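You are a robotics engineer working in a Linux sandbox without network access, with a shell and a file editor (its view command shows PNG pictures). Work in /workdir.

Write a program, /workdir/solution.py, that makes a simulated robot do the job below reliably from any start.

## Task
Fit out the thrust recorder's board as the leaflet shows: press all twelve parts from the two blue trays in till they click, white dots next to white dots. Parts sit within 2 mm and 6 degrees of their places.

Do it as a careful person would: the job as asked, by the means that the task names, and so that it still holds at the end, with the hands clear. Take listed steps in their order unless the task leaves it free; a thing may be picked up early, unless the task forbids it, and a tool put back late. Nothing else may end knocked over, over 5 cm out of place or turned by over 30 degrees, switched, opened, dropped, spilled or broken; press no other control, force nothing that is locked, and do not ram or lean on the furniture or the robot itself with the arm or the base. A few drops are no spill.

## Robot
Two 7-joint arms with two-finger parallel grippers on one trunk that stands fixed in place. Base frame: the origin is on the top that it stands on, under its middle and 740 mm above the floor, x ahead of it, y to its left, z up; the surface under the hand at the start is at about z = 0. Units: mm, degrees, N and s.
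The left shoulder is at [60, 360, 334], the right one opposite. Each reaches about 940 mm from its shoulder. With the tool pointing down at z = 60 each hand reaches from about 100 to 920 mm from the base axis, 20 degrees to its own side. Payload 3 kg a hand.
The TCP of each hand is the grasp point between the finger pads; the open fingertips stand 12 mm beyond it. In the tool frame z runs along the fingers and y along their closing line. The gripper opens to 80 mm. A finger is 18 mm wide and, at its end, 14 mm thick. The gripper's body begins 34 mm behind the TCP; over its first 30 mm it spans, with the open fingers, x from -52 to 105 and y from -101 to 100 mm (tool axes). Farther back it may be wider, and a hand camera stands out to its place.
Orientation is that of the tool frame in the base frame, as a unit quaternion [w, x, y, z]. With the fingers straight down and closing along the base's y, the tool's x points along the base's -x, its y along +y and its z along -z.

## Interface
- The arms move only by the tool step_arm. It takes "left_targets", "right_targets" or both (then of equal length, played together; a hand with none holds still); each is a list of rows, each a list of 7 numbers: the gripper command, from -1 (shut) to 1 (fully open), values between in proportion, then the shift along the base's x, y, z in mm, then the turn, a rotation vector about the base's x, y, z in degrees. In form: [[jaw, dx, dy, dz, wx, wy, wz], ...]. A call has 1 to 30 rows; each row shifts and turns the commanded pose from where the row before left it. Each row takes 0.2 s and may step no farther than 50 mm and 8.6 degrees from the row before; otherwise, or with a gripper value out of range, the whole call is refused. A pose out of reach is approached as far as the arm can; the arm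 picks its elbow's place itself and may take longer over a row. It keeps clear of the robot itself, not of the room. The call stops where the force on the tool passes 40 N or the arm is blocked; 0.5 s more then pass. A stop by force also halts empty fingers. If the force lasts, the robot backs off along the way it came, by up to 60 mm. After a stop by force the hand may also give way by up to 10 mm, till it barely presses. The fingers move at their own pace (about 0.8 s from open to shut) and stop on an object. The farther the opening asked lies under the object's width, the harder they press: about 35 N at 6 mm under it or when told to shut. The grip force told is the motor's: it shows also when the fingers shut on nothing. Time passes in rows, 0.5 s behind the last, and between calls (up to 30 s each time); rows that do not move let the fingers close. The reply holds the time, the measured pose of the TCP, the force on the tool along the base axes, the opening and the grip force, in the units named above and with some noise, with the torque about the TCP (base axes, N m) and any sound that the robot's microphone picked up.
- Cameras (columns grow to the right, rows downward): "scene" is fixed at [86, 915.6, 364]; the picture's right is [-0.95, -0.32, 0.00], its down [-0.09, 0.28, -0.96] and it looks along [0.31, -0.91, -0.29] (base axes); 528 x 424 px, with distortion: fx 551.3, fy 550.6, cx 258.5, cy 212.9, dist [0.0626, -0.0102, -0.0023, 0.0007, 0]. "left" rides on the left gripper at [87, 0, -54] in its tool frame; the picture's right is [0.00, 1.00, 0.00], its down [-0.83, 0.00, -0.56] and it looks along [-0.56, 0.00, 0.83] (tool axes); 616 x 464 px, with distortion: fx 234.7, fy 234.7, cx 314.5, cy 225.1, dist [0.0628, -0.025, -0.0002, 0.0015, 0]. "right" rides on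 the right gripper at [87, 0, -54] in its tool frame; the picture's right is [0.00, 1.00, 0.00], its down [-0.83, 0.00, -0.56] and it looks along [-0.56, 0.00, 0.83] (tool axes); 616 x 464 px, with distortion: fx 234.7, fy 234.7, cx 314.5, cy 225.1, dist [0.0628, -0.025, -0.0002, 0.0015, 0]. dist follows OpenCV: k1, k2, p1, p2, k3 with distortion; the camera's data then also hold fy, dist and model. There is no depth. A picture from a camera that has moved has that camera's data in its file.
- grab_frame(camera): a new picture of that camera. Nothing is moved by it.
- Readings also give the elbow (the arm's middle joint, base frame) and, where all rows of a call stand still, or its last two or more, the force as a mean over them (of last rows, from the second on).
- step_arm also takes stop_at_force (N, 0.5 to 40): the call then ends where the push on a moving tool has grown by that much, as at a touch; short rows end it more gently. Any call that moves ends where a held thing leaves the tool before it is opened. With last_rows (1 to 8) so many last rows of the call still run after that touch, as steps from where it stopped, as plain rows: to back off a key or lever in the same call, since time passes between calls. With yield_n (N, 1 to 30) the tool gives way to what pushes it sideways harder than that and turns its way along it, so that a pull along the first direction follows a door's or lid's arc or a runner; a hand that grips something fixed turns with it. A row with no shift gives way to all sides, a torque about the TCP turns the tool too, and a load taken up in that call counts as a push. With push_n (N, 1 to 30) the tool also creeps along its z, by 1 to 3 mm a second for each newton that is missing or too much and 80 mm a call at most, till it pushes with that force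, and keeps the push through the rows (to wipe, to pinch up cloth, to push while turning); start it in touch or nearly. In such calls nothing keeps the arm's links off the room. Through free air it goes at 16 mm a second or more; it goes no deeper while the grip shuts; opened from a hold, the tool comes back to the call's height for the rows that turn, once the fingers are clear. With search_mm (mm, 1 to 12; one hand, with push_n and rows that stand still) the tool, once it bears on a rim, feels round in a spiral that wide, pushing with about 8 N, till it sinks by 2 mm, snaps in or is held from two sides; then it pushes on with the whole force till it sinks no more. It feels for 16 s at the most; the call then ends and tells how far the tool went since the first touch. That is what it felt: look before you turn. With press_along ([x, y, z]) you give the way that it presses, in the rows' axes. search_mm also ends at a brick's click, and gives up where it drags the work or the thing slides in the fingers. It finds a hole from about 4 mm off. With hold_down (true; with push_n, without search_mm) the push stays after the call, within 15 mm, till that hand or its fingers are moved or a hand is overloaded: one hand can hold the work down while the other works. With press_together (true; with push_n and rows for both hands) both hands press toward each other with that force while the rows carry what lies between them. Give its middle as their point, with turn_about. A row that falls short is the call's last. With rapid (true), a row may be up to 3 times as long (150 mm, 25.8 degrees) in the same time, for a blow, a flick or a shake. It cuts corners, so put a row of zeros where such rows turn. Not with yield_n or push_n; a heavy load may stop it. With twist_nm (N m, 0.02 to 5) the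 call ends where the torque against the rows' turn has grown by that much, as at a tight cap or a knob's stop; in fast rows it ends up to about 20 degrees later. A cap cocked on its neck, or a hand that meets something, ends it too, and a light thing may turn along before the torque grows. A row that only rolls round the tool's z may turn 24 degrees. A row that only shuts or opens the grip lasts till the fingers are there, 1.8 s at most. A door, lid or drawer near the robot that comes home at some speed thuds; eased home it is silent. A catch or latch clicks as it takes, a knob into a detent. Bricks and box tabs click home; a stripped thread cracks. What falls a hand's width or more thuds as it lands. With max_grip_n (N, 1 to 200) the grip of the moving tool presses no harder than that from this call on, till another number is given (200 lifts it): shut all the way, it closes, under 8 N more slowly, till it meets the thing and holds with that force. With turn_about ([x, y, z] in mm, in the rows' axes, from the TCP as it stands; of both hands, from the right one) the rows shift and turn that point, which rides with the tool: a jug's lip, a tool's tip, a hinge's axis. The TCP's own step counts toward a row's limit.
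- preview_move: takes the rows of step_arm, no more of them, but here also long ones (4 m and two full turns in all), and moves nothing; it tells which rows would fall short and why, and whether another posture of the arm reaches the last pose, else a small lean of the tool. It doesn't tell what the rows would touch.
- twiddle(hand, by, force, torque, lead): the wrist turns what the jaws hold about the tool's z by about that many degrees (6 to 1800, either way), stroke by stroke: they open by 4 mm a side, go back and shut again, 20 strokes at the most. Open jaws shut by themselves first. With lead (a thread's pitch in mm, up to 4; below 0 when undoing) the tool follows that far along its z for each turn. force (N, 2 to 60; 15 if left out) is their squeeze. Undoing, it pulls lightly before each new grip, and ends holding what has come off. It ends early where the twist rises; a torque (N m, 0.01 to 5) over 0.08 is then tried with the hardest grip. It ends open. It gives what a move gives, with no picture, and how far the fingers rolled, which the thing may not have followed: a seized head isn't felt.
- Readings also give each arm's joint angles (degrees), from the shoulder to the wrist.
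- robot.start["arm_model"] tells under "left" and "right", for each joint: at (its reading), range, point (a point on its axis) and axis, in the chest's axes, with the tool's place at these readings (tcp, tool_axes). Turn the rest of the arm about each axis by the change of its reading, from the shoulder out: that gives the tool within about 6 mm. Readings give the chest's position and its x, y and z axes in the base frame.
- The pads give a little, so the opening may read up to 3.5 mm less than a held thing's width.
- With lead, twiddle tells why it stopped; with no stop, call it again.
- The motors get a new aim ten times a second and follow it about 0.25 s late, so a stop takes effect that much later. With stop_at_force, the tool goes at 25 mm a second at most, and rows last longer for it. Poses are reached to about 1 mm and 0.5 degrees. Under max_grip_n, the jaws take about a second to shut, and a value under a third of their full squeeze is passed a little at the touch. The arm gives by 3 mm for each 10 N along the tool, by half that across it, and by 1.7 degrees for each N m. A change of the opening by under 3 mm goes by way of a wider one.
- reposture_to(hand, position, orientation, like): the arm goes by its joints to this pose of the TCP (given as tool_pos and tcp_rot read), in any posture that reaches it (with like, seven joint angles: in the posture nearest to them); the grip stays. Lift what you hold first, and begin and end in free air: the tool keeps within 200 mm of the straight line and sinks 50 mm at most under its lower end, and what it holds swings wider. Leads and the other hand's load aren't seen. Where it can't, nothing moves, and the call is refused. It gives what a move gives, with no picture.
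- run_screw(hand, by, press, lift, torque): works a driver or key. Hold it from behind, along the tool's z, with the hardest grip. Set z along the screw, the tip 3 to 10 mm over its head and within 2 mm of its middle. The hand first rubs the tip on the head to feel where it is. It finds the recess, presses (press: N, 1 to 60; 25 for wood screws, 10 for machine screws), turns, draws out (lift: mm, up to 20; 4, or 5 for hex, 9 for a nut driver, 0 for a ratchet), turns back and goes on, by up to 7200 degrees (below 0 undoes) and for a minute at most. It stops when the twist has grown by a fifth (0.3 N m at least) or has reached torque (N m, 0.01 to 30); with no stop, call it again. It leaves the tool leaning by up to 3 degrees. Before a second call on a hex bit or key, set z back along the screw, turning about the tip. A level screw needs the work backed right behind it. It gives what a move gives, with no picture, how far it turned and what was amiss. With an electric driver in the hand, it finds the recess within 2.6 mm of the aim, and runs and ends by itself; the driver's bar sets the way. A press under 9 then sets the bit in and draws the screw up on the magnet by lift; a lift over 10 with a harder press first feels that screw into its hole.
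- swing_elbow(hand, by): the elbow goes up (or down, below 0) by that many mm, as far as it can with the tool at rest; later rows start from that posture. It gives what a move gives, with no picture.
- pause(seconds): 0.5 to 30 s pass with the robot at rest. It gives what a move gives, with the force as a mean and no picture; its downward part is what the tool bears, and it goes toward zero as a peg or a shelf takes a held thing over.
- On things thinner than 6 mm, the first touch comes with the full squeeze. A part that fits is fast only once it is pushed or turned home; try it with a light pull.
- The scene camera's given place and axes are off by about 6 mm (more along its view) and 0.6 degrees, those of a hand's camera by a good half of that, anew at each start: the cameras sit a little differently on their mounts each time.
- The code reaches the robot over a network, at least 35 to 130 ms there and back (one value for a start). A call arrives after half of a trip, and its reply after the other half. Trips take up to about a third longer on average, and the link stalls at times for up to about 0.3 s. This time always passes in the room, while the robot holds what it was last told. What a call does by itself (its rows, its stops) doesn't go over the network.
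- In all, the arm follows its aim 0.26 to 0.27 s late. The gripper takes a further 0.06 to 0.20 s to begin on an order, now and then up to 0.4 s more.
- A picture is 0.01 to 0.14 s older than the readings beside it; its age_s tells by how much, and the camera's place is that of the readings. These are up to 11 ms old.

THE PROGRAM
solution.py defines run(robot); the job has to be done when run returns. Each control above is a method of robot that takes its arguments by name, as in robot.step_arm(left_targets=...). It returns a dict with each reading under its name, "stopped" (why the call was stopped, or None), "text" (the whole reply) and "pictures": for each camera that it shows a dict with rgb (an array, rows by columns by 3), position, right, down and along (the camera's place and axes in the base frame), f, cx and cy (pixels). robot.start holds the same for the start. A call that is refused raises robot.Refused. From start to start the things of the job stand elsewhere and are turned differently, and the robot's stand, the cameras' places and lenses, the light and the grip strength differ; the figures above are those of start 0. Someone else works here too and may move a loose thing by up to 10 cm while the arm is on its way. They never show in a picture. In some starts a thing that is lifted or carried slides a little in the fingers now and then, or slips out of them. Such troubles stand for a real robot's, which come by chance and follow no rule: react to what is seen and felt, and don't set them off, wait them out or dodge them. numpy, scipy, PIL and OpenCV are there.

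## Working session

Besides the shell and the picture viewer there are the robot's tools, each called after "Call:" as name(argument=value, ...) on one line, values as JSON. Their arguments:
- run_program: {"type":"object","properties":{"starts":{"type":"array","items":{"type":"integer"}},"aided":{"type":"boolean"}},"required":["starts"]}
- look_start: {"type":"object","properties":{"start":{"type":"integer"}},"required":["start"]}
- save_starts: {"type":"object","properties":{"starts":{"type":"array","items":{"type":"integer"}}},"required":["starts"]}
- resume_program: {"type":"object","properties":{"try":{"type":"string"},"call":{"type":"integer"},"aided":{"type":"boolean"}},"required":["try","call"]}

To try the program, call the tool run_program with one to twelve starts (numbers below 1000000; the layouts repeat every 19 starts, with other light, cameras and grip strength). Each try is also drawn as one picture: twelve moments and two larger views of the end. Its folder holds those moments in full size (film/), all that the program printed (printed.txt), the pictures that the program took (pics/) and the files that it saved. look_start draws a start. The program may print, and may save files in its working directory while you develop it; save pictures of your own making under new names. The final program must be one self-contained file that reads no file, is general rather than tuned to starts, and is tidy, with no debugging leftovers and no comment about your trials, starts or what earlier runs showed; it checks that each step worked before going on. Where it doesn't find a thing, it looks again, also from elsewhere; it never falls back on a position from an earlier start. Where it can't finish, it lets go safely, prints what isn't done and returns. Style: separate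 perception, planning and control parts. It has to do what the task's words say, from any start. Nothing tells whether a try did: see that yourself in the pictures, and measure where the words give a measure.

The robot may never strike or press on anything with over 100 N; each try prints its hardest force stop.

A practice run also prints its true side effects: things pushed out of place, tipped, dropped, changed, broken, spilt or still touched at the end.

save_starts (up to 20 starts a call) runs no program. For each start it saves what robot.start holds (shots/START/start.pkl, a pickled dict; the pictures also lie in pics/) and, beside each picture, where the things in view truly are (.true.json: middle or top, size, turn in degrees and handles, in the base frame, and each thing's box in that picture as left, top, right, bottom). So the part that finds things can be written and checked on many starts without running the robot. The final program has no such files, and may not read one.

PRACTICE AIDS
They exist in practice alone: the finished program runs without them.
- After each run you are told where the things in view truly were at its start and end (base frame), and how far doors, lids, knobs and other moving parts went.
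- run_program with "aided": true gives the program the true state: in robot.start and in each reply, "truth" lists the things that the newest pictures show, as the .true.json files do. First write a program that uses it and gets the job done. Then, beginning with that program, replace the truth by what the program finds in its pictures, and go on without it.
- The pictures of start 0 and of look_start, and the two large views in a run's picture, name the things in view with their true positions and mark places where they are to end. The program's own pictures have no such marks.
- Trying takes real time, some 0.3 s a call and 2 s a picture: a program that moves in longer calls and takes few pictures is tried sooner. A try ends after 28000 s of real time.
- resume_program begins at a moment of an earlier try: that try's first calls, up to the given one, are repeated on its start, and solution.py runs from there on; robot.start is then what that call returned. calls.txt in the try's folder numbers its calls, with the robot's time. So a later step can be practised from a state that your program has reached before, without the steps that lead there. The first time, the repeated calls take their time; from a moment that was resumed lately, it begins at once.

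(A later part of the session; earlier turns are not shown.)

```bash
cd /workdir; grep -h "search_board" runs/0{19,2}*_start*/log.txt | awk '{print $3}' | sort -n | uniq -c | awk '{printf "%s:%s ", $2,$1}'; echo; for d in runs/02[036]_start*; do echo -n "$d: "; grep "search_board" $d/log.txt | head -4 | awk '{$1="";$2=""; printf "%s |", $0}' | sed 's/  */ /g'; echo; done
```

```text
0.12:3 0.13:7 0.14:9 0.15:11 0.16:7 0.17:7 0.18:9 0.19:29 0.20:20 0.21:8 0.22:6 0.23:7 0.24:12 0.25:4 0.26:7 0.27:8 0.28:7 0.29:2 0.30:2 0.31:1 0.32:4 0.33:11 0.34:14 0.35:9 0.36:10 0.37:17 0.38:14 0.39:17 0.40:16 0.41:19 0.42:6 0.43:9 0.44:7 0.45:6 0.47:3 0.48:1 0.49:4 0.50:5 0.51:1 0.52:3 0.54:1 0.55:3 0.56:1 0.57:3 0.58:1 0.60:2 0.61:1 0.62:2 0.63:1 0.64:2 0.65:1 0.66:1 
runs/020_start78:  0.28 [351. 2. 0.] -91 | 0.43 [354. 3. 0.] -91 |
runs/020_start79:  0.43 [334. -71. 0.] -84 | 0.41 [338. -75. 0.] -84 |
runs/020_start80:  0.32 [361. 40. 0.] -90 | 0.38 [366. 41. 0.] -91 |
runs/020_start82:  0.50 [263. 36. 0.] -92 | 0.50 [253. 43. 0.] -93 |
runs/020_start85:  0.35 [324. 51. 0.] -93 | 0.40 [322. 52. 0.] -93 |
runs/020_start86:  0.34 [387. -8. 0.] -87 | 0.38 [392. -11. 0.] -88 |
runs/020_start87:  0.41 [306. 87. 0.] -92 | 0.47 [314. 90. 0.] -92 |
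runs/020_start88:  0.36 [379. -62. 0.] -87 | 0.34 [378. -59. 0.] -87 |
runs/020_start89:  0.37 [328. -39. 0.] -89 | 0.42 [324. -48. 0.] -89 |
runs/020_start90:  0.26 [365. 86. 0.] -91 | 0.38 [362. 90. 0.] -90 |
runs/020_start91:  0.37 [364. 101. 0.] -5 | 0.49 [362. 100. 0.] -5 |
runs/020_start92:  0.45 [305. 103. 0.] -88 | 0.41 [306. 95. 0.] -87 |
runs/023_start116:  0.43 [347. 7. 0.] -91 | 0.38 [354. 7. 0.] -91 | 0.56 [355. 5. 0.] -91 |
runs/023_start117:  0.41 [334. -77. 0.] -84 | 0.36 [341. -76. 0.] -84 |
runs/023_start118:  0.34 [364. 41. 0.] -91 | 0.40 [364. 40. 0.] -91 | 0.23 [591. 120. 0.] 17 | 0.15 [505. -99. 0.] 28 |
runs/023_start120:  0.51 [254. 38. 0.] -93 | 0.49 [260. 37. 0.] -93 |
runs/023_start123:  0.44 [327. 47. 0.] -93 | 0.44 [321. 50. 0.] -93 |
runs/023_start124:  0.35 [392. -10. 0.] -87 | 0.41 [391. -6. 0.] -87 | 0.37 [423. -28. 0.] -88 |
runs/023_start125:  0.45 [314. 92. 0.] -92 | 0.47 [311. 88. 0.] -92 |
runs/023_start126:  0.39 [377. -60. 0.] -87 | 0.39 [380. -60. 0.] -87 | 0.57 [379. -61. 0.] -87 |
runs/023_start127:  0.41 [325. -42. 0.] -90 | 0.40 [323. -45. 0.] -90 |
runs/023_start128:  0.30 [364. 85. 0.] -90 | 0.43 [364. 90. 0.] -91 | 0.43 [313. 100. 0.] -90 | 0.64 [316. 101. 0.] -90 |
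runs/023_start130:  0.38 [306. 96. 0.] -88 | 0.43 [304. 110. 0.] -87 | 0.62 [306. 101. 0.] -87 |
runs/023_start131:  0.49 [292. -78. 0.] -159 | 0.39 [295. -80. 0.] -159 | 0.66 [292. -80. 0.] -159 |
runs/026_start133:  0.34 [356. 1. 0.] -95 | 0.33 [353. 6. 0.] -95 | 0.57 [355. 4. 0.] -94 |
runs/026_start134:  0.50 [339. -86. 0.] -3 | 0.38 [343. -79. 0.] -3 | 0.64 [338. -80. 0.] -3 |
runs/026_start138:  0.17 [498. -74. 0.] 140 | 0.40 [ 375. -160. 0.] -69 | 0.60 [ 377. -159. 0.] -69 |
runs/026_start140:  0.40 [348. -68. 0.] -87 | 0.37 [351. -59. 0.] -86 | 0.62 [351. -65. 0.] -86 |
runs/026_start148:  0.36 [360. 103. 0.] -5 | 0.52 [357. 106. 0.] -4 | 0.57 [361. 103. 0.] -5 |
runs/026_start151:  0.24 [189. 275. 0.] 46 | 0.27 [561. 107. 0.] -149 | 0.24 [189. 275. 0.] 46 | 0.27 [561. 107. 0.] -149 |
runs/026_start155:  0.37 [335. -78. 0.] -84 | 0.38 [338. -71. 0.] -84 | 0.58 [338. -73. 0.] -84 |
runs/026_start158:  0.52 [260. 40. 0.] -93 | 0.49 [259. 39. 0.] -93 | 0.60 [257. 40. 0.] -93 |
runs/026_start161:  0.38 [326. 46. 0.] -93 | 0.41 [321. 45. 0.] -94 | 0.63 [324. 48. 0.] -92 |
runs/026_start162:  0.36 [389. -13. 0.] -87 | 0.38 [394. -9. 0.] -87 |
runs/026_start165:  0.45 [325. -51. 0.] -89 | 0.42 [325. -47. 0.] -89 | 0.65 [325. -45. 0.] -89 |
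runs/026_start327:  0.34 [367. 38. 0.] -90 | 0.41 [366. 43. 0.] -91 | 0.61 [364. 40. 0.] -90 |
```

```bash
cd /workdir/dev; ls ../runs/*/rec.pkl | wc -l; cat ../src/g_survey.py; cat ../src/r_arm.py
```

```text
95


# ======================================================================================================================
# Perception: the whole table
# ======================================================================================================================

LOOKALIKES = (  # the kinds that look alike from afar, their colours, and how many parts of them there are
    ((DISPLAY,), ('teal',), 1), ((PROCESSOR,), ('blue',), 1), ((CLOCK,), ('purple',), 1), ((CURRENT,), ('red',), 1),
    ((AMPLIFIER, PLUG), ('green',), 4), ((RELAY,), ('orange',), 1), ((FUSE,), ('yellow',), 1),
    ((KNOB, BUZZER), ('cap', 'black'), 2))


def disc(radius):
    kernel = cv2.getStructuringElement(cv2.MORPH_ELLIPSE, (2 * int(radius) + 1,) * 2).astype(np.float32)
    return kernel / kernel.sum()


def shrink(mask, radius):
    return ~grow(~mask, radius)


def blobs(mask, least):
    """The connected pieces of a mask that have at least so many pixels, the largest first."""
    _, labels, stats, _ = cv2.connectedComponentsWithStats(mask.astype(np.uint8))
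    areas = stats[1:, cv2.CC_STAT_AREA]
    return [labels == k + 1 for k in np.argsort(-areas) if areas[k] >= least]


class Overview:
    """Views of the whole table from above, laid out on one chart."""

    def __init__(self, views, board):
        self.board, self.levels = board, {}
        self.views = [in_plain_light(view, view.outline(BOARD_BASE, board)) for view in views]
        self.chart = Chart([10, board.p[1] - 850], [680, board.p[1] + 850], 1.5)
        self.wood, self.tray = ([PAINTS[name].likelihood(view.rgb) for view in self.views] for name in ('wood', 'tray'))

    def layers(self, images, z):
        """An image for each view, projected on a level; and for each how much it counts, more when seen from above."""
        if z not in self.levels:
            grid = self.chart.grid(z)
            self.levels[z] = ([view.project(grid).astype(np.float32) for view in self.views], np.float32(
                [view.sees(grid) * (view.camera.p[2] / np.linalg.norm(grid - view.camera.p, axis=2)) ** 10
                 for view in self.views]))
        maps, weights = self.levels[z]
        return np.array([cv2.remap(np.float32(image), pixels, None, cv2.INTER_LINEAR)
                         for image, pixels in zip(images, maps)]), weights

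    def merged(self, images, z):
        layers, weights = self.layers(images, z)
        return (layers * weights).sum(0) / (weights.sum(0) + 1e-9)

    def covered_by(self, shape, pose, z):
        return self.merged([view.outline(shape, pose) for view in self.views], z) > .15

    def footprint(self, shape, pose):
        mask = np.zeros(self.chart.size, np.uint8)
        for low, high in zip(shape.low, shape.high):
            corners = pose(rectangle((low + high) / 2, X * (high - low) / 2, Y * (high - low) / 2))
            cv2.fillConvexPoly(mask, np.round(self.chart.pixels(corners)).astype(np.int32), 1)
        return mask > 0

    def find_trays(self):
        mask = self.merged([tray > wood + .5 for tray, wood in zip(self.tray, self.wood)], 10) > .5
        trays = []
        for blob in blobs(grow(shrink(shrink(grow(mask, 3), 3), 12), 12), 10000)[:2]:
            middle, _, yaw = cv2.minAreaRect(np.argwhere(blob)[:, ::-1].astype(np.float32))
            pose = Pose(self.chart.places(middle), rot(Z * yaw))
            near = sorted(self.views, key=lambda view: norm(view.camera.p - pose.p))[:2]
            trays.append(align([Patch(view, TRAY, pose) for view in near], pose, np.array([5, 5, .1, .01, .01, 2]),
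                               (2., 2., 1., 1., 0., 0.)))
        return trays

    def find_leaflet(self):
        """The middle of the leaflet's lower edge: where a white strip of its width borders on something else."""
        colours = [np.moveaxis(view.rgb, -1, 0) for view in self.views]
        white = self.merged([(.61 * red < blue) & (blue < 1.1 * red) & (green > .4) for red, green, blue in colours], 0)
        half = int(LEAFLET_WIDTH / 2 / self.chart.pitch)
        pattern = np.zeros((2 * half + 41, 161), np.float32)
        pattern[8:-8, 74:90] = -1
        pattern[20:-20, 80:90] = 1
        found = []
        for yaw in np.arange(-25, 25.1, .5):
            turned = cv2.warpAffine(pattern, cv2.getRotationMatrix2D((80, half + 20), -yaw, 1), pattern.shape[::-1])
            _, score, _, corner = cv2.minMaxLoc(cv2.matchTemplate(np.pad(white, ((0, 0), (0, 70))), turned, cv2.TM_CCORR))
            found.append((score, Pose(self.chart.places(np.add(corner, (79.5, half + 20))), rot(Z * yaw))))
        return max(found, key=first)[1]

    def find_table(self):
        """Between which y the table is seen."""
        rows = np.flatnonzero((self.merged([wood > .3 for wood in self.wood], 0) > .5).sum(1) > 60)
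        return self.chart.low[1] + self.chart.pitch * rows[[0, -1]]

    def find_clutter(self, known):
        """Where bulky things stand that are none of the known ones; and the same with their thin ends."""
        strange = (self.merged([wood < .3 for wood in self.wood], 0) > .4) & ~known
        strange = shrink(grow(strange, 2), 2)
        bulk = grow(shrink(strange, 12), 12)
        whole = bulk
        for _ in range(12):
            whole = grow(whole, 2) & strange
        return bulk, whole

    def find_parts(self, weight, known, seated):
        """For each group of lookalikes, the places where one may lie: (evidence, kinds, place, is among the likeliest).

        `weight` tells for each place how likely a loose part is there.
        """
        clues = [Evidence(Patch(view, DECK, Pose(view.camera.p * FLAT[:3]), 1000), known) for view in self.views]
        in_the_open = cv2.filter2D(self.merged([clue.ground > .3 for clue in clues], 10), -1, disc(22))
        weight = weight * np.clip(4 * in_the_open - 1.8, 0, 1) * np.clip(10 * self.levels[10][1].sum(0), 0, 1)
        found, free = [], weight > 0
        for kinds, colours, count in LOOKALIKES:
            count -= sum(socket.kind in kinds for socket in seated)
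            if count <= 0:
                continue
            evidence = self.merged([np.clip(np.max([clue.of(name) for name in colours], axis=0), 0, 4) for clue in clues], 10)
            radius = max(kind.radius for kind in kinds) / self.chart.pitch
            inner, wide = (cv2.filter2D(evidence * free, -1, disc(share * radius)) for share in (.85, 1.8))
            score = np.float32(blur(inner - wide, 2.) * weight * free)
            for rank in range(count + 3):
                _, strength, _, pixel = cv2.minMaxLoc(score)
                distance = np.hypot(*(np.indices(score.shape) - np.reshape(pixel[::-1], (2, 1, 1))))
                score[distance < radius] = 0
                free &= (distance > .9 * radius) | (rank >= count)
                found.append((strength, kinds, self.chart.places(pixel, 10), rank < count))
        return found

    def find_stands(self, tray):
        """Which slotted stands a tray has, and how they are turned: the choice that lies on the darkest places."""
        dark = self.merged([np.clip(1 - view.rgb[..., 2] / PAINTS['tray'].colour[2], 0, .3) for view in self.views], 10)
        choices = [(stands, tray @ Pose(R=rot(Z * turn))) for stands in TRAY_STANDS for turn in (0, 90)]

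        def darkness(choice):
            under = self.footprint(*choice)
            return dark[under].mean() - dark[grow(under, 7) & ~grow(under, 4)].mean()

        return max(choices, key=darkness)


# ======================================================================================================================
# Control: one arm
# ======================================================================================================================

class Setback(Exception):
    """A step did not work out; the message tells how."""


class Load:
    """A part in a hand: the hold that was taken, the part's pose in the tool's frame and the width that the jaws read."""

    def __init__(self, kind, hold, grip, width):
        self.kind, self.hold, self.grip, self.width = kind, hold, grip, width
        self.origins = []  # the tool's pose where the part lay, if this hand has picked it up
        self.has_clicked = False


def rows_along(start, way, jaw, pace=45., turn=8.):
    """Rows of step_arm that lead through the poses."""
    rows = []
    for pose in way:
        twist = start.twist_to(pose)
        count = int(np.ceil(max(norm(twist[:3]) / pace, norm(twist[3:]) / turn, 1)))
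        rows += [[jaw, *map(float, twist / count)]] * count
        start = pose
    return rows


class Arm:
    """One arm with its hand and its camera. Every move is laid out from where the hand is measured to be."""

    EMPTY_WIDTH, MOST_WEIGHT = 1.5, .7
    GIVE = .27  # mm for each newton along the tool

    def __init__(self, robot, name, readings, sounds):
        self.robot, self.name, self.readings, self.sounds = robot, name, readings, sounds
        self.opening, self.load, self.table_z, self.casts = FULL_OPENING, None, 0., []
        self.eye = self.pose.inv() @ camera_of(robot.start['pictures'][name])
        chest = Pose(readings['chest position'], np.transpose(readings['chest axes']))
        self.linkage = Linkage(robot.start['arm_model'][name], chest)

    def reading(self, what):
        return self.readings[f'{self.name}_{what}']

    @property
    def pose(self):
        return Pose(self.reading('tool_pos'), Rotation.from_quat(np.roll(self.reading('tcp_rot'), -1)).as_matrix())

    @property
    def posture(self):
        return np.array(self.reading('joint angles'), float)

    @property
    def width(self):
        return float(self.reading('gripper_width'))

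    @property
    def force(self):
        return np.array(self.reading('ft_force'), float)

    @property
    def jaw(self):
        return float(np.clip(2 * self.opening / FULL_OPENING - 1, -1, 1))

    @property
    def body(self):
        """The boxes of the hand and of what it holds, in the tool's frame."""
        boxes = hand_boxes(round(self.width))
        return boxes + Boxes.between(*self.load.kind.shape.bounds).at(self.load.grip) if self.load else boxes

    @property
    def boxes(self):
        """The boxes of the whole arm where it is."""
        points = self.linkage.frames(self.posture)[0][0]
        return self.body.at(self.pose) + Boxes.rod(*points[1:3], 70) + Boxes.rod(*points[3:5], 70)

    def still(self, count):
        return [[self.jaw, 0, 0, 0, 0, 0, 0]] * count

    def play(self, rows, **options):
        """Runs the rows; gives the reason if they were stopped."""
        for begin in range(0, len(rows), 30):
            self.heed(self.robot.step_arm(**{f'{self.name}_targets': rows[begin:begin + 30]}, **options))
            if self.readings['stopped']:
                return self.readings['stopped']
        return None

    def heed(self, reply):
        """Takes in the reply to a move: listens for parts that snap in or pop out, and checks on what is held."""
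        self.readings.update(reply)
        heard = ' '.join(line for line in reply['text'].splitlines() if line.startswith('heard'))
        self.sounds.update(sound for sound in ('snap', 'pop') if sound in heard)
        load = self.load
        if load and 'snap' in heard:
            load.has_clicked = True
        if load and not load.has_clicked:
            if self.width < self.EMPTY_WIDTH:
                self.load = None
                raise Setback(f'the {load.kind.name} slipped out of the {self.name} hand')
            if abs(self.width - load.width) > 3:
                load.width = self.width
                raise Setback(f'the {load.kind.name} has turned in the {self.name} hand')

    def step(self, shift, rest=2):
        """Shifts the aim of the hand, whether or not the hand can follow it."""
        return self.play([[self.jaw, *map(float, shift), 0, 0, 0]] + self.still(rest))

    def move(self, way, pace, rest):
        """Sends the hand through poses, so many mm a row, and lets it rest for some rows; gives the reason of a stop."""
        return self.play(rows_along(self.pose, way, self.jaw, pace) + self.still(rest))

    def follow(self, way, pace=45., rest=1):
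        """Moves through free air. What the arm had given under a load is made up in a second move."""
        if not self.move(way, pace, rest) and 3 < norm(way[-1].p - self.pose.p) < 15:
            self.move(way[-1:], pace, rest)
        self.check_arrival(way[-1])

    def swing(self, posture, may_split=True):
        """Goes by the joints to a posture, in two halves if the robot won't at once; tells whether it got there."""
        pose = self.linkage.tools(posture)[0]
        turn = np.roll(Rotation.from_matrix(pose.R).as_quat(), 1)
        try:
            self.heed(self.robot.reposture_to(hand=self.name, position=pose.p.tolist(), orientation=turn.tolist(),
                                              like=posture.tolist()))
        except self.robot.Refused:
            halves = (self.posture + posture) / 2, posture
            return may_split and abs(posture - self.posture).max() > 60 and all(self.swing(half, False) for half in halves)
        self.check_arrival(pose)
        return True

    def check_arrival(self, pose):
        stopped, miss = self.readings['stopped'], self.pose.twist_to(pose)
        if stopped or norm(miss[:3]) > 5 or norm(miss[3:]) > 4:
            raise Setback(f'the {self.name} hand did not get where it was sent ({stopped or "out of reach"})')

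    def try_gliding(self, ways, onward=()):
        """Follows the first of the ways that the robot finds open, and open on from there; tells whether one was."""
        for way in ways:
            rows = rows_along(self.pose, [*way, *onward], self.jaw, 1e4, 1e4)
            if 'every row' in self.robot.preview_move(**{f'{self.name}_targets': rows})['text']:
                self.follow(way, 30. if self.load else 45., 2)
                return True
        return False

    def settle(self, pose, back, within=.5):
        """Comes exactly to a pose. The joints stick a little, so each correction comes in anew from `back`."""
        self.follow([pose.shifted(back), pose], 15.)
        for _ in range(4):
            miss = self.pose.twist_to(pose)
            if norm(np.cross(miss[:3], unit(back))) < within and norm(miss[:3]) < 1.2 and norm(miss[3:]) < .6:
                break
            self.follow([pose.shifted(back), pose.shifted(back), pose.shifted(back / 2), pose])

    def feel(self, shift, force):
        """Moves slowly by the shift, or till it meets that force; tells whether it met it."""
        return bool(self.play(rows_along(self.pose, [self.pose.shifted(shift)], self.jaw, 3.), stop_at_force=force))

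    def ease_in(self, pose, direction, distance, force):
        """Lines up short of a pose and feels its way there along a direction. Gives how far short it was stopped."""
        self.settle(pose.shifted(-distance * direction), -5 * direction)
        for _ in range(2):
            left = (pose.p - self.pose.p) @ direction
            if left > .5 and self.feel(left * direction, force):
                self.step(-.4 * direction)
                break
        return (pose.p - self.pose.p) @ direction

    def rub(self, shift, push, count=8):
        """Moves sideways in small steps and keeps pushing down with about that force; stops where something resists."""
        for share in [0, 0] + [1 / count] * count:
            if self.step(share * shift + np.clip(.25 * (self.force[2] - push), -1, 1) * Z) or norm(self.force[:2]) > 12:
                break

    def set_opening(self, opening):
        if opening != self.opening:
            self.opening = opening
            self.play(self.still(2))

    def grip(self, kind, pose, hold):
        """Shuts the fingers on a part. They centre it and square it up, but leave it where it is along their pads."""
        self.set_opening(0)
        self.play(self.still(2))
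        if not max(hold.least_width - 3.5, self.EMPTY_WIDTH) < self.width < hold.width + 1.5:
            self.set_opening(max(hold.opening, self.width + 4))
            raise Setback(f'the {self.name} hand did not get a proper hold of the {kind.name}')
        grip = hold.tool.inv()
        off = (self.pose.inv() @ pose).p - grip.p
        self.load = Load(kind, hold, grip.shifted(off * [1, 0, 1]), self.width)

    def release(self, wider=0):
        hold, self.load = self.load.hold, None
        self.set_opening(max(hold.letting_go, self.width + 4) + wider)

    def leave(self):
        """Rises from a part, as far as the arm can follow."""
        stopped = self.move(approach(self.pose), 14., 2)
        if stopped:
            raise Setback(f'the {self.name} hand is caught ({stopped})')

    def press(self, goal, entry, step, limit):
        """Pushes down in small steps till something clicks or resists, and eases off.

        `goal` is the tool's pose with the part home, `entry` how far above that the part meets its socket. Tells
        whether it clicked and how far above the goal the tool ended.
        """
        self.settle(goal.shifted((entry + 3) * Z), 4 * Z, .35)
        clicks = self.sounds['snap']
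        for _ in range(int((entry + 17) / step)):
            stopped, height = self.step(-step * Z), self.pose.p[2] - goal.p[2]
            is_blocked = stopped or self.force[2] > (min(limit, 11) if height > entry else limit)
            if is_blocked or self.sounds['snap'] > clicks or height < -3.5:
                break
        if self.sounds['snap'] > clicks and limit > 10 and self.force[2] < 8:
            self.step(-step * Z)
        height = self.pose.p[2] - goal.p[2]
        self.step(self.GIVE * max(self.force[2] - 1.5, 0) * Z)
        return self.sounds['snap'] > clicks, height

    def weigh(self):
        self.play(self.still(4))
        return -self.reading('mean force')[2]

    def lift_free(self, obstacles):
        """Lifts the held part a little. If its pins are wedged in a tray, it is rocked till the tray drops off.

        Tells whether it had to be rocked.
        """
        start, kind = self.pose, self.load.kind
        self.step(9 * Z, 1)
        for count, way in enumerate(rocking_ways(self.pose, obstacles)):
            if self.weigh() < self.MOST_WEIGHT:
                return count > 0
            self.move(way, 10., 0)
        self.feel(start.p - self.pose.p, 3.)
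        self.release(2)
        raise Setback(f'the {kind.name} is stuck to something')

    def is_held_down(self):
        """Pulls up lightly, and tells whether the held part resists."""
        self.step(3.5 * Z, 3)
        resists = self.force[2] < -4
        if resists:
            self.step(-3 * Z)
        return resists

    def look(self):
        """A new view from the hand's camera, placed by the tool's reading, in true colours and without the hand."""
        view = View(self.robot.grab_frame(camera=self.name)['pictures'][self.name], self.name, self.pose, self.eye)
        if view.camera.p[2] > 300 or not self.casts:
            self.casts.append(view.colour_cast())
        view.rgb /= np.median(self.casts, axis=0)
        return view.without(Shape(finger_solids(self.width) + HAND_SOLIDS[:1]), view.tool)


# ======================================================================================================================
# Control: two arms in one room
# ======================================================================================================================

class Hands:
    """Moves the hands about the scene. While one works, the other waits high up at its side."""

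    def __init__(self, robot, scene):
        readings, self.sounds = dict(robot.start), collections.Counter()
        self.arms = {hand: Arm(robot, hand, readings, self.sounds) for hand in SHOULDERS}
        self.scene, self.active = scene, 'left'

    def navigator(self, arm):
        other = self.arms[other_hand(arm.name)].boxes
        return Navigator(arm.name, arm.linkage, arm.body, self.scene.obstacles() + other, self.scene.bulky + other)

    def reaches(self, hand, goal, *onward):
        """Whether an arm has a posture for a pose and for gliding on from there, once the other arm is out of its way."""
        navigator = Navigator(hand, self.arms[hand].linkage, HAND_BOXES, self.scene.obstacles(), self.scene.bulky)
        return bool(navigator.entries(goal, onward, Navigator.HEIGHTS[0]))

    def try_hop(self, arm, goal, *onward, room=0.):
        """As try_travel, for a goal so near that the hand can glide there."""
        navigator = self.navigator(arm)
        return (arm.body.at(goal).gap(navigator.obstacles) > room
                and arm.try_gliding(navigator.short_ways(arm.posture, arm.pose, goal, onward), onward))

    def try_travel(self, arm, goal, *onward, room=0.):
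        """Takes a hand to a pose that leaves it so much room and from which it can glide on; tells whether it did."""
        navigator = self.navigator(arm)
        if arm.body.at(goal).gap(navigator.obstacles) <= room:
            return False
        if self.try_hop(arm, goal, *onward):
            return True
        for height in Navigator.HEIGHTS:
            for entry in navigator.entries(goal, onward, height):
                arm.try_gliding(navigator.exits(arm.posture, arm.pose, height))
                postures = navigator.swings(arm.posture, entry)
                if postures and all(arm.swing(posture) for posture in postures):
                    return arm.try_gliding([[goal]], onward)
        return False

    def park(self, arm):
        goals = parking_poses(arm.name)
        if min(norm(goal.p - arm.pose.p) for goal in goals) > 40 and not any(self.try_travel(arm, goal) for goal in goals):
            raise Setback(f'the {arm.name} hand finds no way aside')

    def park_both(self):
        for arm in sorted(self.arms.values(), key=lambda arm: side_of(arm.name) * arm.pose.p[1]):
            self.park(arm)

    def rise(self):
        """Takes both hands straight up from where they start, and aside."""
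        for arm in self.arms.values():
            self.scene.note_room(arm.pose.p[1] - 135, arm.pose.p[1] + 135)
            arm.follow([arm.pose.at_height(max(arm.pose.p[2], 400))])
        self.park_both()

    def engage(self, hand):
        """Makes room for a hand; gives its arm."""
        self.park(self.arms[other_hand(hand)])
        self.active = hand
        if self.scene.board:
            self.scene.board = self.scene.board.at_height(self.arms[hand].table_z)
        return self.arms[hand]
```

```bash
cd /workdir/dev; cat ../src/m_room.py
```

```text
# ======================================================================================================================
# Planning: what stands where
# ======================================================================================================================

class Boxes:
    """A set of boxes, each with its middle, its axes (as columns) and its half sizes."""

    def __init__(self, middles=(), axes=(), halves=()):
        self.middles, self.halves = np.reshape(middles, (-1, 3)), np.reshape(halves, (-1, 3))
        self.axes = np.reshape(axes, (-1, 3, 3))
        self.extents = np.einsum('nij,nj->ni', abs(self.axes), self.halves)

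    @classmethod
    def between(cls, low, high, margin=0.):
        low, high = np.reshape(low, (-1, 3)), np.reshape(high, (-1, 3))
        return cls((low + high) / 2, [np.eye(3)] * len(low), (high - low) / 2 + margin)

    @classmethod
    def round(cls, shape, margin=0.):
        return cls.between(shape.low, shape.high, margin)

    @classmethod
    def column(cls, place, radius, z0, z1, count=3):
        return cls([[*place[:2], (z0 + z1) / 2]] * count, [rot(Z * 180 * step / count) for step in range(count)],
                   [[radius, radius * np.tan(np.pi / 2 / count), (z1 - z0) / 2]] * count)

    @classmethod
    def rod(cls, start, end, radius=2.):
        return cls((start + end) / 2, least_turn(Z, end - start), [radius, radius, norm(end - start) / 2])

    def at(self, *poses):
        """The set at a pose, or a copy of it at each of several."""
        return Boxes([pose(self.middles) for pose in poses], [pose.R @ self.axes for pose in poses],
                     [self.halves] * len(poses))

    def __add__(self, other):
        return Boxes(*(np.concatenate(pair) for pair in zip((self.middles, self.axes, self.halves),
                                                            (other.middles, other.axes, other.halves))))

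    def bottom(self):
        return float((self.middles - self.extents)[:, 2].min())

    def distances(self, points):
        """How far each of the points is from the nearest box."""
        inside = points.reshape(1, -1, 3) @ self.axes - self.middles[:, None] @ self.axes
        return np.linalg.norm(np.maximum(abs(inside) - self.halves[:, None], 0), axis=2).min(0).reshape(points.shape[:-1])

    def gap(self, other, enough=10.):
        """A lower bound of the distance between the two sets, up to `enough`; below zero where they overlap."""
        apart = abs(self.middles[:, None] - other.middles) - self.extents[:, None] - other.extents
        i, j = np.nonzero(apart.max(2) < enough)
        if not len(i):
            return enough
        one, two = self.axes[i].transpose(0, 2, 1), other.axes[j].transpose(0, 2, 1)
        lines = np.concatenate([one, two, np.cross(one[:, :, None], two[:, None]).reshape(-1, 9, 3)], axis=1)
        lengths = np.linalg.norm(lines, axis=2)
        gaps = (abs(lines @ (self.middles[i] - other.middles[j])[..., None])
                - abs(lines @ self.axes[i]) @ self.halves[i][..., None]
                - abs(lines @ other.axes[j]) @ other.halves[j][..., None])[..., 0]
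        return min(enough, float(np.where(lengths > .05, gaps / np.maximum(lengths, .05), -np.inf).max(1).min()))


SHOULDERS = {'left': np.array([60., 360, 334]), 'right': np.array([60., -360, 334])}
# The trunk and the columns under the shoulders, with the margin that the robot keeps round them.
ROBOT_BOXES = sum((Boxes.column(shoulder, radius, z0, z1, 8) for shoulder in SHOULDERS.values()
                   for radius, z0, z1 in ((85, 0, 400), (102, 40, 90))), Boxes.between([-100, -50, 0], [50, 50, 900]))
HAND_BOXES = Boxes.round(Shape(HAND_SOLIDS), 2.) + Boxes.round(Shape(WRIST_SOLIDS), 5.)
FAR_HALF = Boxes.between([545, -2000, 0], [2000, 2000, 300])  # kept clear of till it is known what stands there
CLUTTER_HEIGHT = 80.


@functools.lru_cache(maxsize=None)
def hand_boxes(opening):
    return Boxes.round(Shape(finger_solids(opening))) + HAND_BOXES


def boxes_over(mask, chart, height, band=10):
    """Boxes of one height that cover a mask on a chart."""
    lows, highs = [], []
    for column in range(0, mask.shape[1], band):
        steps = np.flatnonzero(np.diff(np.r_[0, mask[:, column:column + band].any(1), 0]))
        for start, end in steps.reshape(-1, 2):
            used = column + np.flatnonzero(mask[start:end, column:column + band].any(0))
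            lows.append(chart.places([used[0], start]))
            highs.append(chart.places([used[-1], end], height))
    return Boxes.between(lows, highs, 5.)


def standing_bounds(shape):
    """The bounds of what stands up from the deck in a socket's shape."""
    tall = shape.high[:, 2] > DECK_Z
    return shape.low[tall].min(0), shape.high[tall].max(0)


class Part:
    """A loose part: at first only a place and the kinds that it may be, after a close look its kind and pose."""

    def __init__(self, kinds, place, is_likely=True):
        self.kinds, self.place, self.is_likely = kinds, place, is_likely
        self.pose, self.views = None, []

    @property
    def kind(self):
        return self.kinds[0]

    def identify(self, kind, pose, views):
        self.kinds, self.place, self.is_likely = (kind,), pose(kind.shape.middle), True
        self.pose, self.views = pose, views

    def forget(self):
        self.pose, self.views = None, []

    def is_piece_of(self, other):
        """Whether this is only a spot on another part that has been looked at closely."""
        if other is self or other.pose is None or (self.pose and self.kind.radius >= other.kind.radius):
            return False
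        return Boxes.column(self.place, 1, self.place[2] - 3, self.place[2] + 3).gap(other.boxes()) < 0

    def boxes(self):
        if self.pose is None:
            return Boxes.column(self.place, max(kind.radius for kind in self.kinds) + 2, 0, 26)
        return Boxes.between(*self.kind.shape.bounds, .3).at(self.pose)


class Scene:
    """All that is known about the table."""

    def __init__(self):
        self.board, self.leaflet, self.seated = None, None, []
        self.trays, self.parts = [], []
        self.tried = set()  # the sockets at which a part has been let go
        self.free_span = np.array([-500., 500])  # between which y there is no wall; at first only what the robot fills
        self.standing, self.small = FAR_HALF, Boxes()

    @property
    def bulky(self):
        right, left = self.free_span
        walls = Boxes.between([[-900, left, 0], [-900, right - 500, 0]], [[900, left + 500, 2000], [900, right, 2000]])
        return ROBOT_BOXES + walls + self.standing

    def note_room(self, right, left):
        self.free_span = np.array([min(self.free_span[0], right), max(self.free_span[1], left)])

    def note_leaflet(self, overview, margin):
        self.leaflet = overview.find_leaflet()
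        self.standing = (Boxes.round(LEAFLET, margin).at(self.leaflet @ LEAFLET_LEAN)
                         + Boxes.between([LEAFLET_DEPTH + 15, -2000, 0], [600, 2000, 2000]).at(self.leaflet))

    def note_all(self, overview):
        """Takes in all that a new survey shows."""
        self.note_leaflet(overview, 4.)
        self.trays = overview.find_trays()
        self.small = Boxes()
        for tray in self.trays:
            stands, pose = overview.find_stands(tray)
            self.small += Boxes.between(TRAY.low[1:], TRAY.high[1:], .3).at(tray) + Boxes.round(stands, .3).at(pose)
        leaflet = grow(overview.covered_by(LEAFLET, self.leaflet @ LEAFLET_LEAN, 10), 2)
        board = grow(overview.footprint(BOARD_BASE, self.board), 2)
        trays = [grow(overview.footprint(TRAY, tray), 5) for tray in self.trays]
        bulk, clutter = overview.find_clutter(np.any([leaflet, grow(board, 5)] + trays, axis=0))
        self.standing += boxes_over(clutter, overview.chart, CLUTTER_HEIGHT)
        self.note_room(*overview.find_table())
        weight = np.select([leaflet | bulk, grow(clutter, 5), board], [0, .2, .5], 1)
        self.parts = []  # so that the parts known so far aren't taken for background
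        found = sorted(overview.find_parts(weight, self.known(), self.seated), key=first, reverse=True)
        self.parts = [Part(kinds, place, is_likely) for strength, kinds, place, is_likely in found
                      if strength > (.08 if is_likely else .2) and ROBOT_BOXES.distances(place) > 14]
        self.parts += [Part((socket.kind,), (self.board @ socket.seat)(socket.kind.shape.middle), False)
                       for socket in self.tried if socket not in self.seated]

    def note_part(self, part, finding, views):
        """Takes in a close look at a part. If it seems to lie about on the floor, it most likely does."""
        kind, pose = finding.kind, finding.pose
        height = lowest(kind, pose) - self.floor_at(pose(kind.shape.middle))
        part.identify(kind, pose.shifted(-.7 * height * Z * (height < 2.5)), views)
        self.parts = [one for one in self.parts if not any(one.is_piece_of(other) for other in self.parts)]

    def known(self, without=None):
        """The shapes and poses of the board and of the parts that have been looked at closely, but for one part."""
        seated = [socket for socket in self.seated if socket is not without]
        return ([(shape, self.board) for shape in [BOARD_BASE, DECK] + board_shapes(seated)]
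                + [(part.kind.shape, part.pose) for part in self.parts if part.pose and part is not without])

    def obstacles(self, without=None):
        """All that a hand must keep clear of, but for one part or socket. The table and the trays' floors are left out."""
        boxes = self.bulky + self.small
        if self.board:
            bounds = np.array([BOARD_BASE.bounds] + [standing_bounds(shape) for socket, shape
                                                     in zip(SOCKETS, board_shapes(self.seated)) if socket is not without])
            boxes += Boxes.between(bounds[:, 0], bounds[:, 1]).at(self.board)
        return sum((part.boxes() for part in self.parts if part.is_likely and part is not without), boxes)

    def is_at_seat(self, kind, pose, socket):
        """Whether a part at this pose stands in a socket, be it home or not."""
        seat = self.board @ socket.seat
        return norm((pose.p - seat.p)[:2]) < 2.5 and kind.turn_between(pose, seat) < MOST_TURN + 2 * (kind is KNOB)

    def floor_at(self, place):
        """The height of what a part at this place would stand on."""
        def is_over(shape, pose):
            return bool((abs(pose.inv()(place)[:2]) < shape.bounds[1, :2]).all())

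        on_tray = any(is_over(TRAY, tray) for tray in self.trays)
        return self.board.p[2] + (DECK_Z if is_over(BOARD_BASE, self.board) else TRAY_FLOOR_Z if on_tray else 0)


# ======================================================================================================================
# Planning: ways for the hands
# ======================================================================================================================

DOWN = np.diag([-1., 1, -1])
WRIST_MIDDLE, WRIST_RANGE = {'left': -45., 'right': 45.}, 160.
NEAREST_REACH, FARTHEST_REACH = 252., 790.


def side_of(hand):
    return np.sign(SHOULDERS[hand][1])


def other_hand(hand):
    return 'left' if hand == 'right' else 'right'


def hand_turn(yaw, tilt=0., roll=0.):
    """The tool's axes: fingers down, tilted with the camera's side down, rolled with one finger down, and turned."""
    return rot(Z * yaw) @ rot(X * roll) @ rot(-Y * tilt) @ DOWN


def yaw_of(pose):
    return heading(pose.R[:, 1]) - 90


def bearing(hand, point):
    return heading(point - SHOULDERS[hand])


def wrist_turn(hand, pose):
    """How far the wrist is turned from the middle of its range."""
    return wrap(yaw_of(pose) - bearing(hand, pose.p) - WRIST_MIDDLE[hand])


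def radius_of(hand, pose):
    """How far the wrist stands out from the shoulder, as seen from above."""
    return norm((pose.p - 200 * pose.R[:, 2] - SHOULDERS[hand])[:2])


def strain(hand, pose):
    """How awkward a pose is for an arm: nothing in the middle of its reach, infinite beyond it."""
    radius, turn = radius_of(hand, pose), abs(wrist_turn(hand, pose))
    if not NEAREST_REACH < radius < FARTHEST_REACH or turn > WRIST_RANGE or pose.p[0] < 30:
        return np.inf
    return (turn / 130) ** 4 + max(0, 310 - radius) / 30 + max(0, radius - 560) / 100


def easiest_strain(hand, place):
    return min(3., strain(hand, Pose(place, hand_turn(bearing(hand, place) + WRIST_MIDDLE[hand]))))


def straight(start, marks, pace=25., turn=8.):
    """Poses, close together, on the straight ways from mark to mark."""
    poses = []
    for mark in marks:
        twist = start.twist_to(mark)
        count = int(np.ceil(max(norm(twist[:3]) / pace, norm(twist[3:]) / turn, 1)))
        poses += [start.nudged(twist * step / count) for step in range(1, count + 1)]
        start = mark
    return poses


def tops(hand, pose, height):
    """The poses at a height that a hand may rise to: straight up, back along its fingers, or away from the shoulders."""
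    rise = height - pose.p[2]
    if rise < 3:
        return [pose]
    away = pose
    for name, shoulder in SHOULDERS.items():
        out = (away.p - 200 * away.R[:, 2] - shoulder) * FLAT[:3]
        away = away.shifted(unit(out) * max(0, (330 if name == hand else 240) - norm(out)))
    return [top.at_height(height) for top in (pose, pose @ Pose(-rise * Z), away)]


class Navigator:
    """Finds ways for an arm. Near the table its tool glides straight; higher up the arm swings by its joints."""

    HEIGHTS = (110., 200., 330.)  # from where swings start and where they end
    DETOURS = (np.random.default_rng(0).normal(size=(60, 7)) * np.linspace(0, 32, 60)[:, None]
               * [1, 1, .5, 1, .5, 1, .5])

    def __init__(self, hand, linkage, body, obstacles, bulky):
        self.hand, self.linkage, self.body, self.obstacles, self.bulky = hand, linkage, body, obstacles, bulky

    def hand_room(self, poses):
        boxes = self.body.at(*poses)
        return min(boxes.gap(self.obstacles, 21.), boxes.bottom() - 20)

    def link_room(self, postures):
        balls = self.linkage.balls(postures)
        return np.minimum(self.bulky.distances(balls), balls[..., 2] - 15).min(1) - self.linkage.LINK_RADIUS

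    def margins(self, postures):
        """For each posture: the room for its links, the play of its joints and its agility."""
        return np.c_[self.link_room(postures), self.linkage.play(postures), self.linkage.agility(postures)]

    def hand_gets_through(self, start, marks):
        """Whether the hand keeps 8 mm clear on a glide, or else as clear as at its ends."""
        needed = min(8., self.hand_room([start]) - .5, self.hand_room(marks[-1:]) - .5)
        return self.hand_room(straight(start, marks, 15., 4.)) > needed

    def glide(self, postures, start, marks):
        """What those of the postures come to in which the arm can follow its tool from mark to mark."""
        postures = np.reshape(postures, (-1, 7))
        if not len(postures):
            return postures
        needed, are_fine = np.minimum(self.margins(postures) - [3, 1, .01], [0, 1, .06]), True
        for pose in straight(start, marks):
            postures, are_there = self.linkage.solve(postures, pose, 3)
            are_fine &= are_there & (self.margins(postures) > needed).all(1)
        return postures[are_fine]

    def short_ways(self, posture, start, goal, onward):
        """Glides to a goal that is near, straight or up and over, from which the arm can glide on."""
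        twist = start.twist_to(goal)
        if norm(twist[:3]) < 130 and norm(twist[3:]) < 50:
            for marks in ([goal], [pose.at_height(max(pose.p[2], 85)) for pose in (start, goal)] + [goal]):
                if self.hand_gets_through(start, marks) and len(self.glide(posture, start, [*marks, *onward])):
                    yield marks

    def exits(self, posture, start, height):
        """Glides up to a height."""
        for top in tops(self.hand, start, height):
            if top is not start and self.hand_gets_through(start, [top]) and len(self.glide(posture, start, [top])):
                yield [top]

    def entries(self, goal, onward, height):
        """Postures at a height from which the arm can glide down to a goal and on from there; the easiest first."""
        end, *back = [goal, *onward][::-1]
        postures = self.linkage.postures_for(end)
        if len(postures):
            postures = postures[(self.margins(postures) > [4, 2, .07]).all(1)]
            postures = postures[np.argsort(self.linkage.awkwardness(postures))]
        easy, cramped = [], []  # the robot seldom swings to where a joint is near its end, or the hand near its body
        for top in tops(self.hand, goal, height):
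            if not easy and self.hand_gets_through(goal, [top]):
                is_roomy = self.body.at(top).gap(ROBOT_BOXES, 21.) > 20
                for posture in self.glide(postures, end, back + [top]):
                    (easy if is_roomy and self.linkage.play(posture) > 11 else cramped).append(posture)
        return unlike(easy + cramped)

    def can_swing(self, one, two):
        """Whether all keeps clear as the joints go evenly from one posture to another, and the tool doesn't stray far."""
        postures = np.linspace(one, two, int(abs(two - one).max() / 3) + 3)
        tools = self.linkage.tools(postures)
        places, rooms = np.array([tool.p for tool in tools]), self.link_room(postures)
        strays = np.linalg.norm(places - np.linspace(places[0], places[-1], len(places)), axis=1)
        return (strays.max() < 170 and places[:, 2].min() > places[[0, -1], 2].min() - 30
                and rooms.min() > min(10, rooms[[0, -1]].min() - 2)
                and self.hand_room(tools) > min(20, self.hand_room([tools[0], tools[-1]]) - 1))

    def swings(self, one, two):
        """The postures by which the arm can swing from one posture to another; none if no way is found."""
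        if self.can_swing(one, two):
            return [two]
        stops = (one + two) / 2 + self.DETOURS
        for stop in stops[(self.margins(stops) > [10, 5, .05]).all(1)]:
            if self.hand_room(self.linkage.tools(stop)) > 20 and self.can_swing(one, stop) and self.can_swing(stop, two):
                return [stop, two]
        return []


def unlike(postures):
    """The first few of the postures that differ clearly from each other."""
    kept = []
    for posture in postures:
        if len(kept) < 3 and all(abs(posture - other).max() > 20 for other in kept):
            kept.append(posture)
    return kept
```

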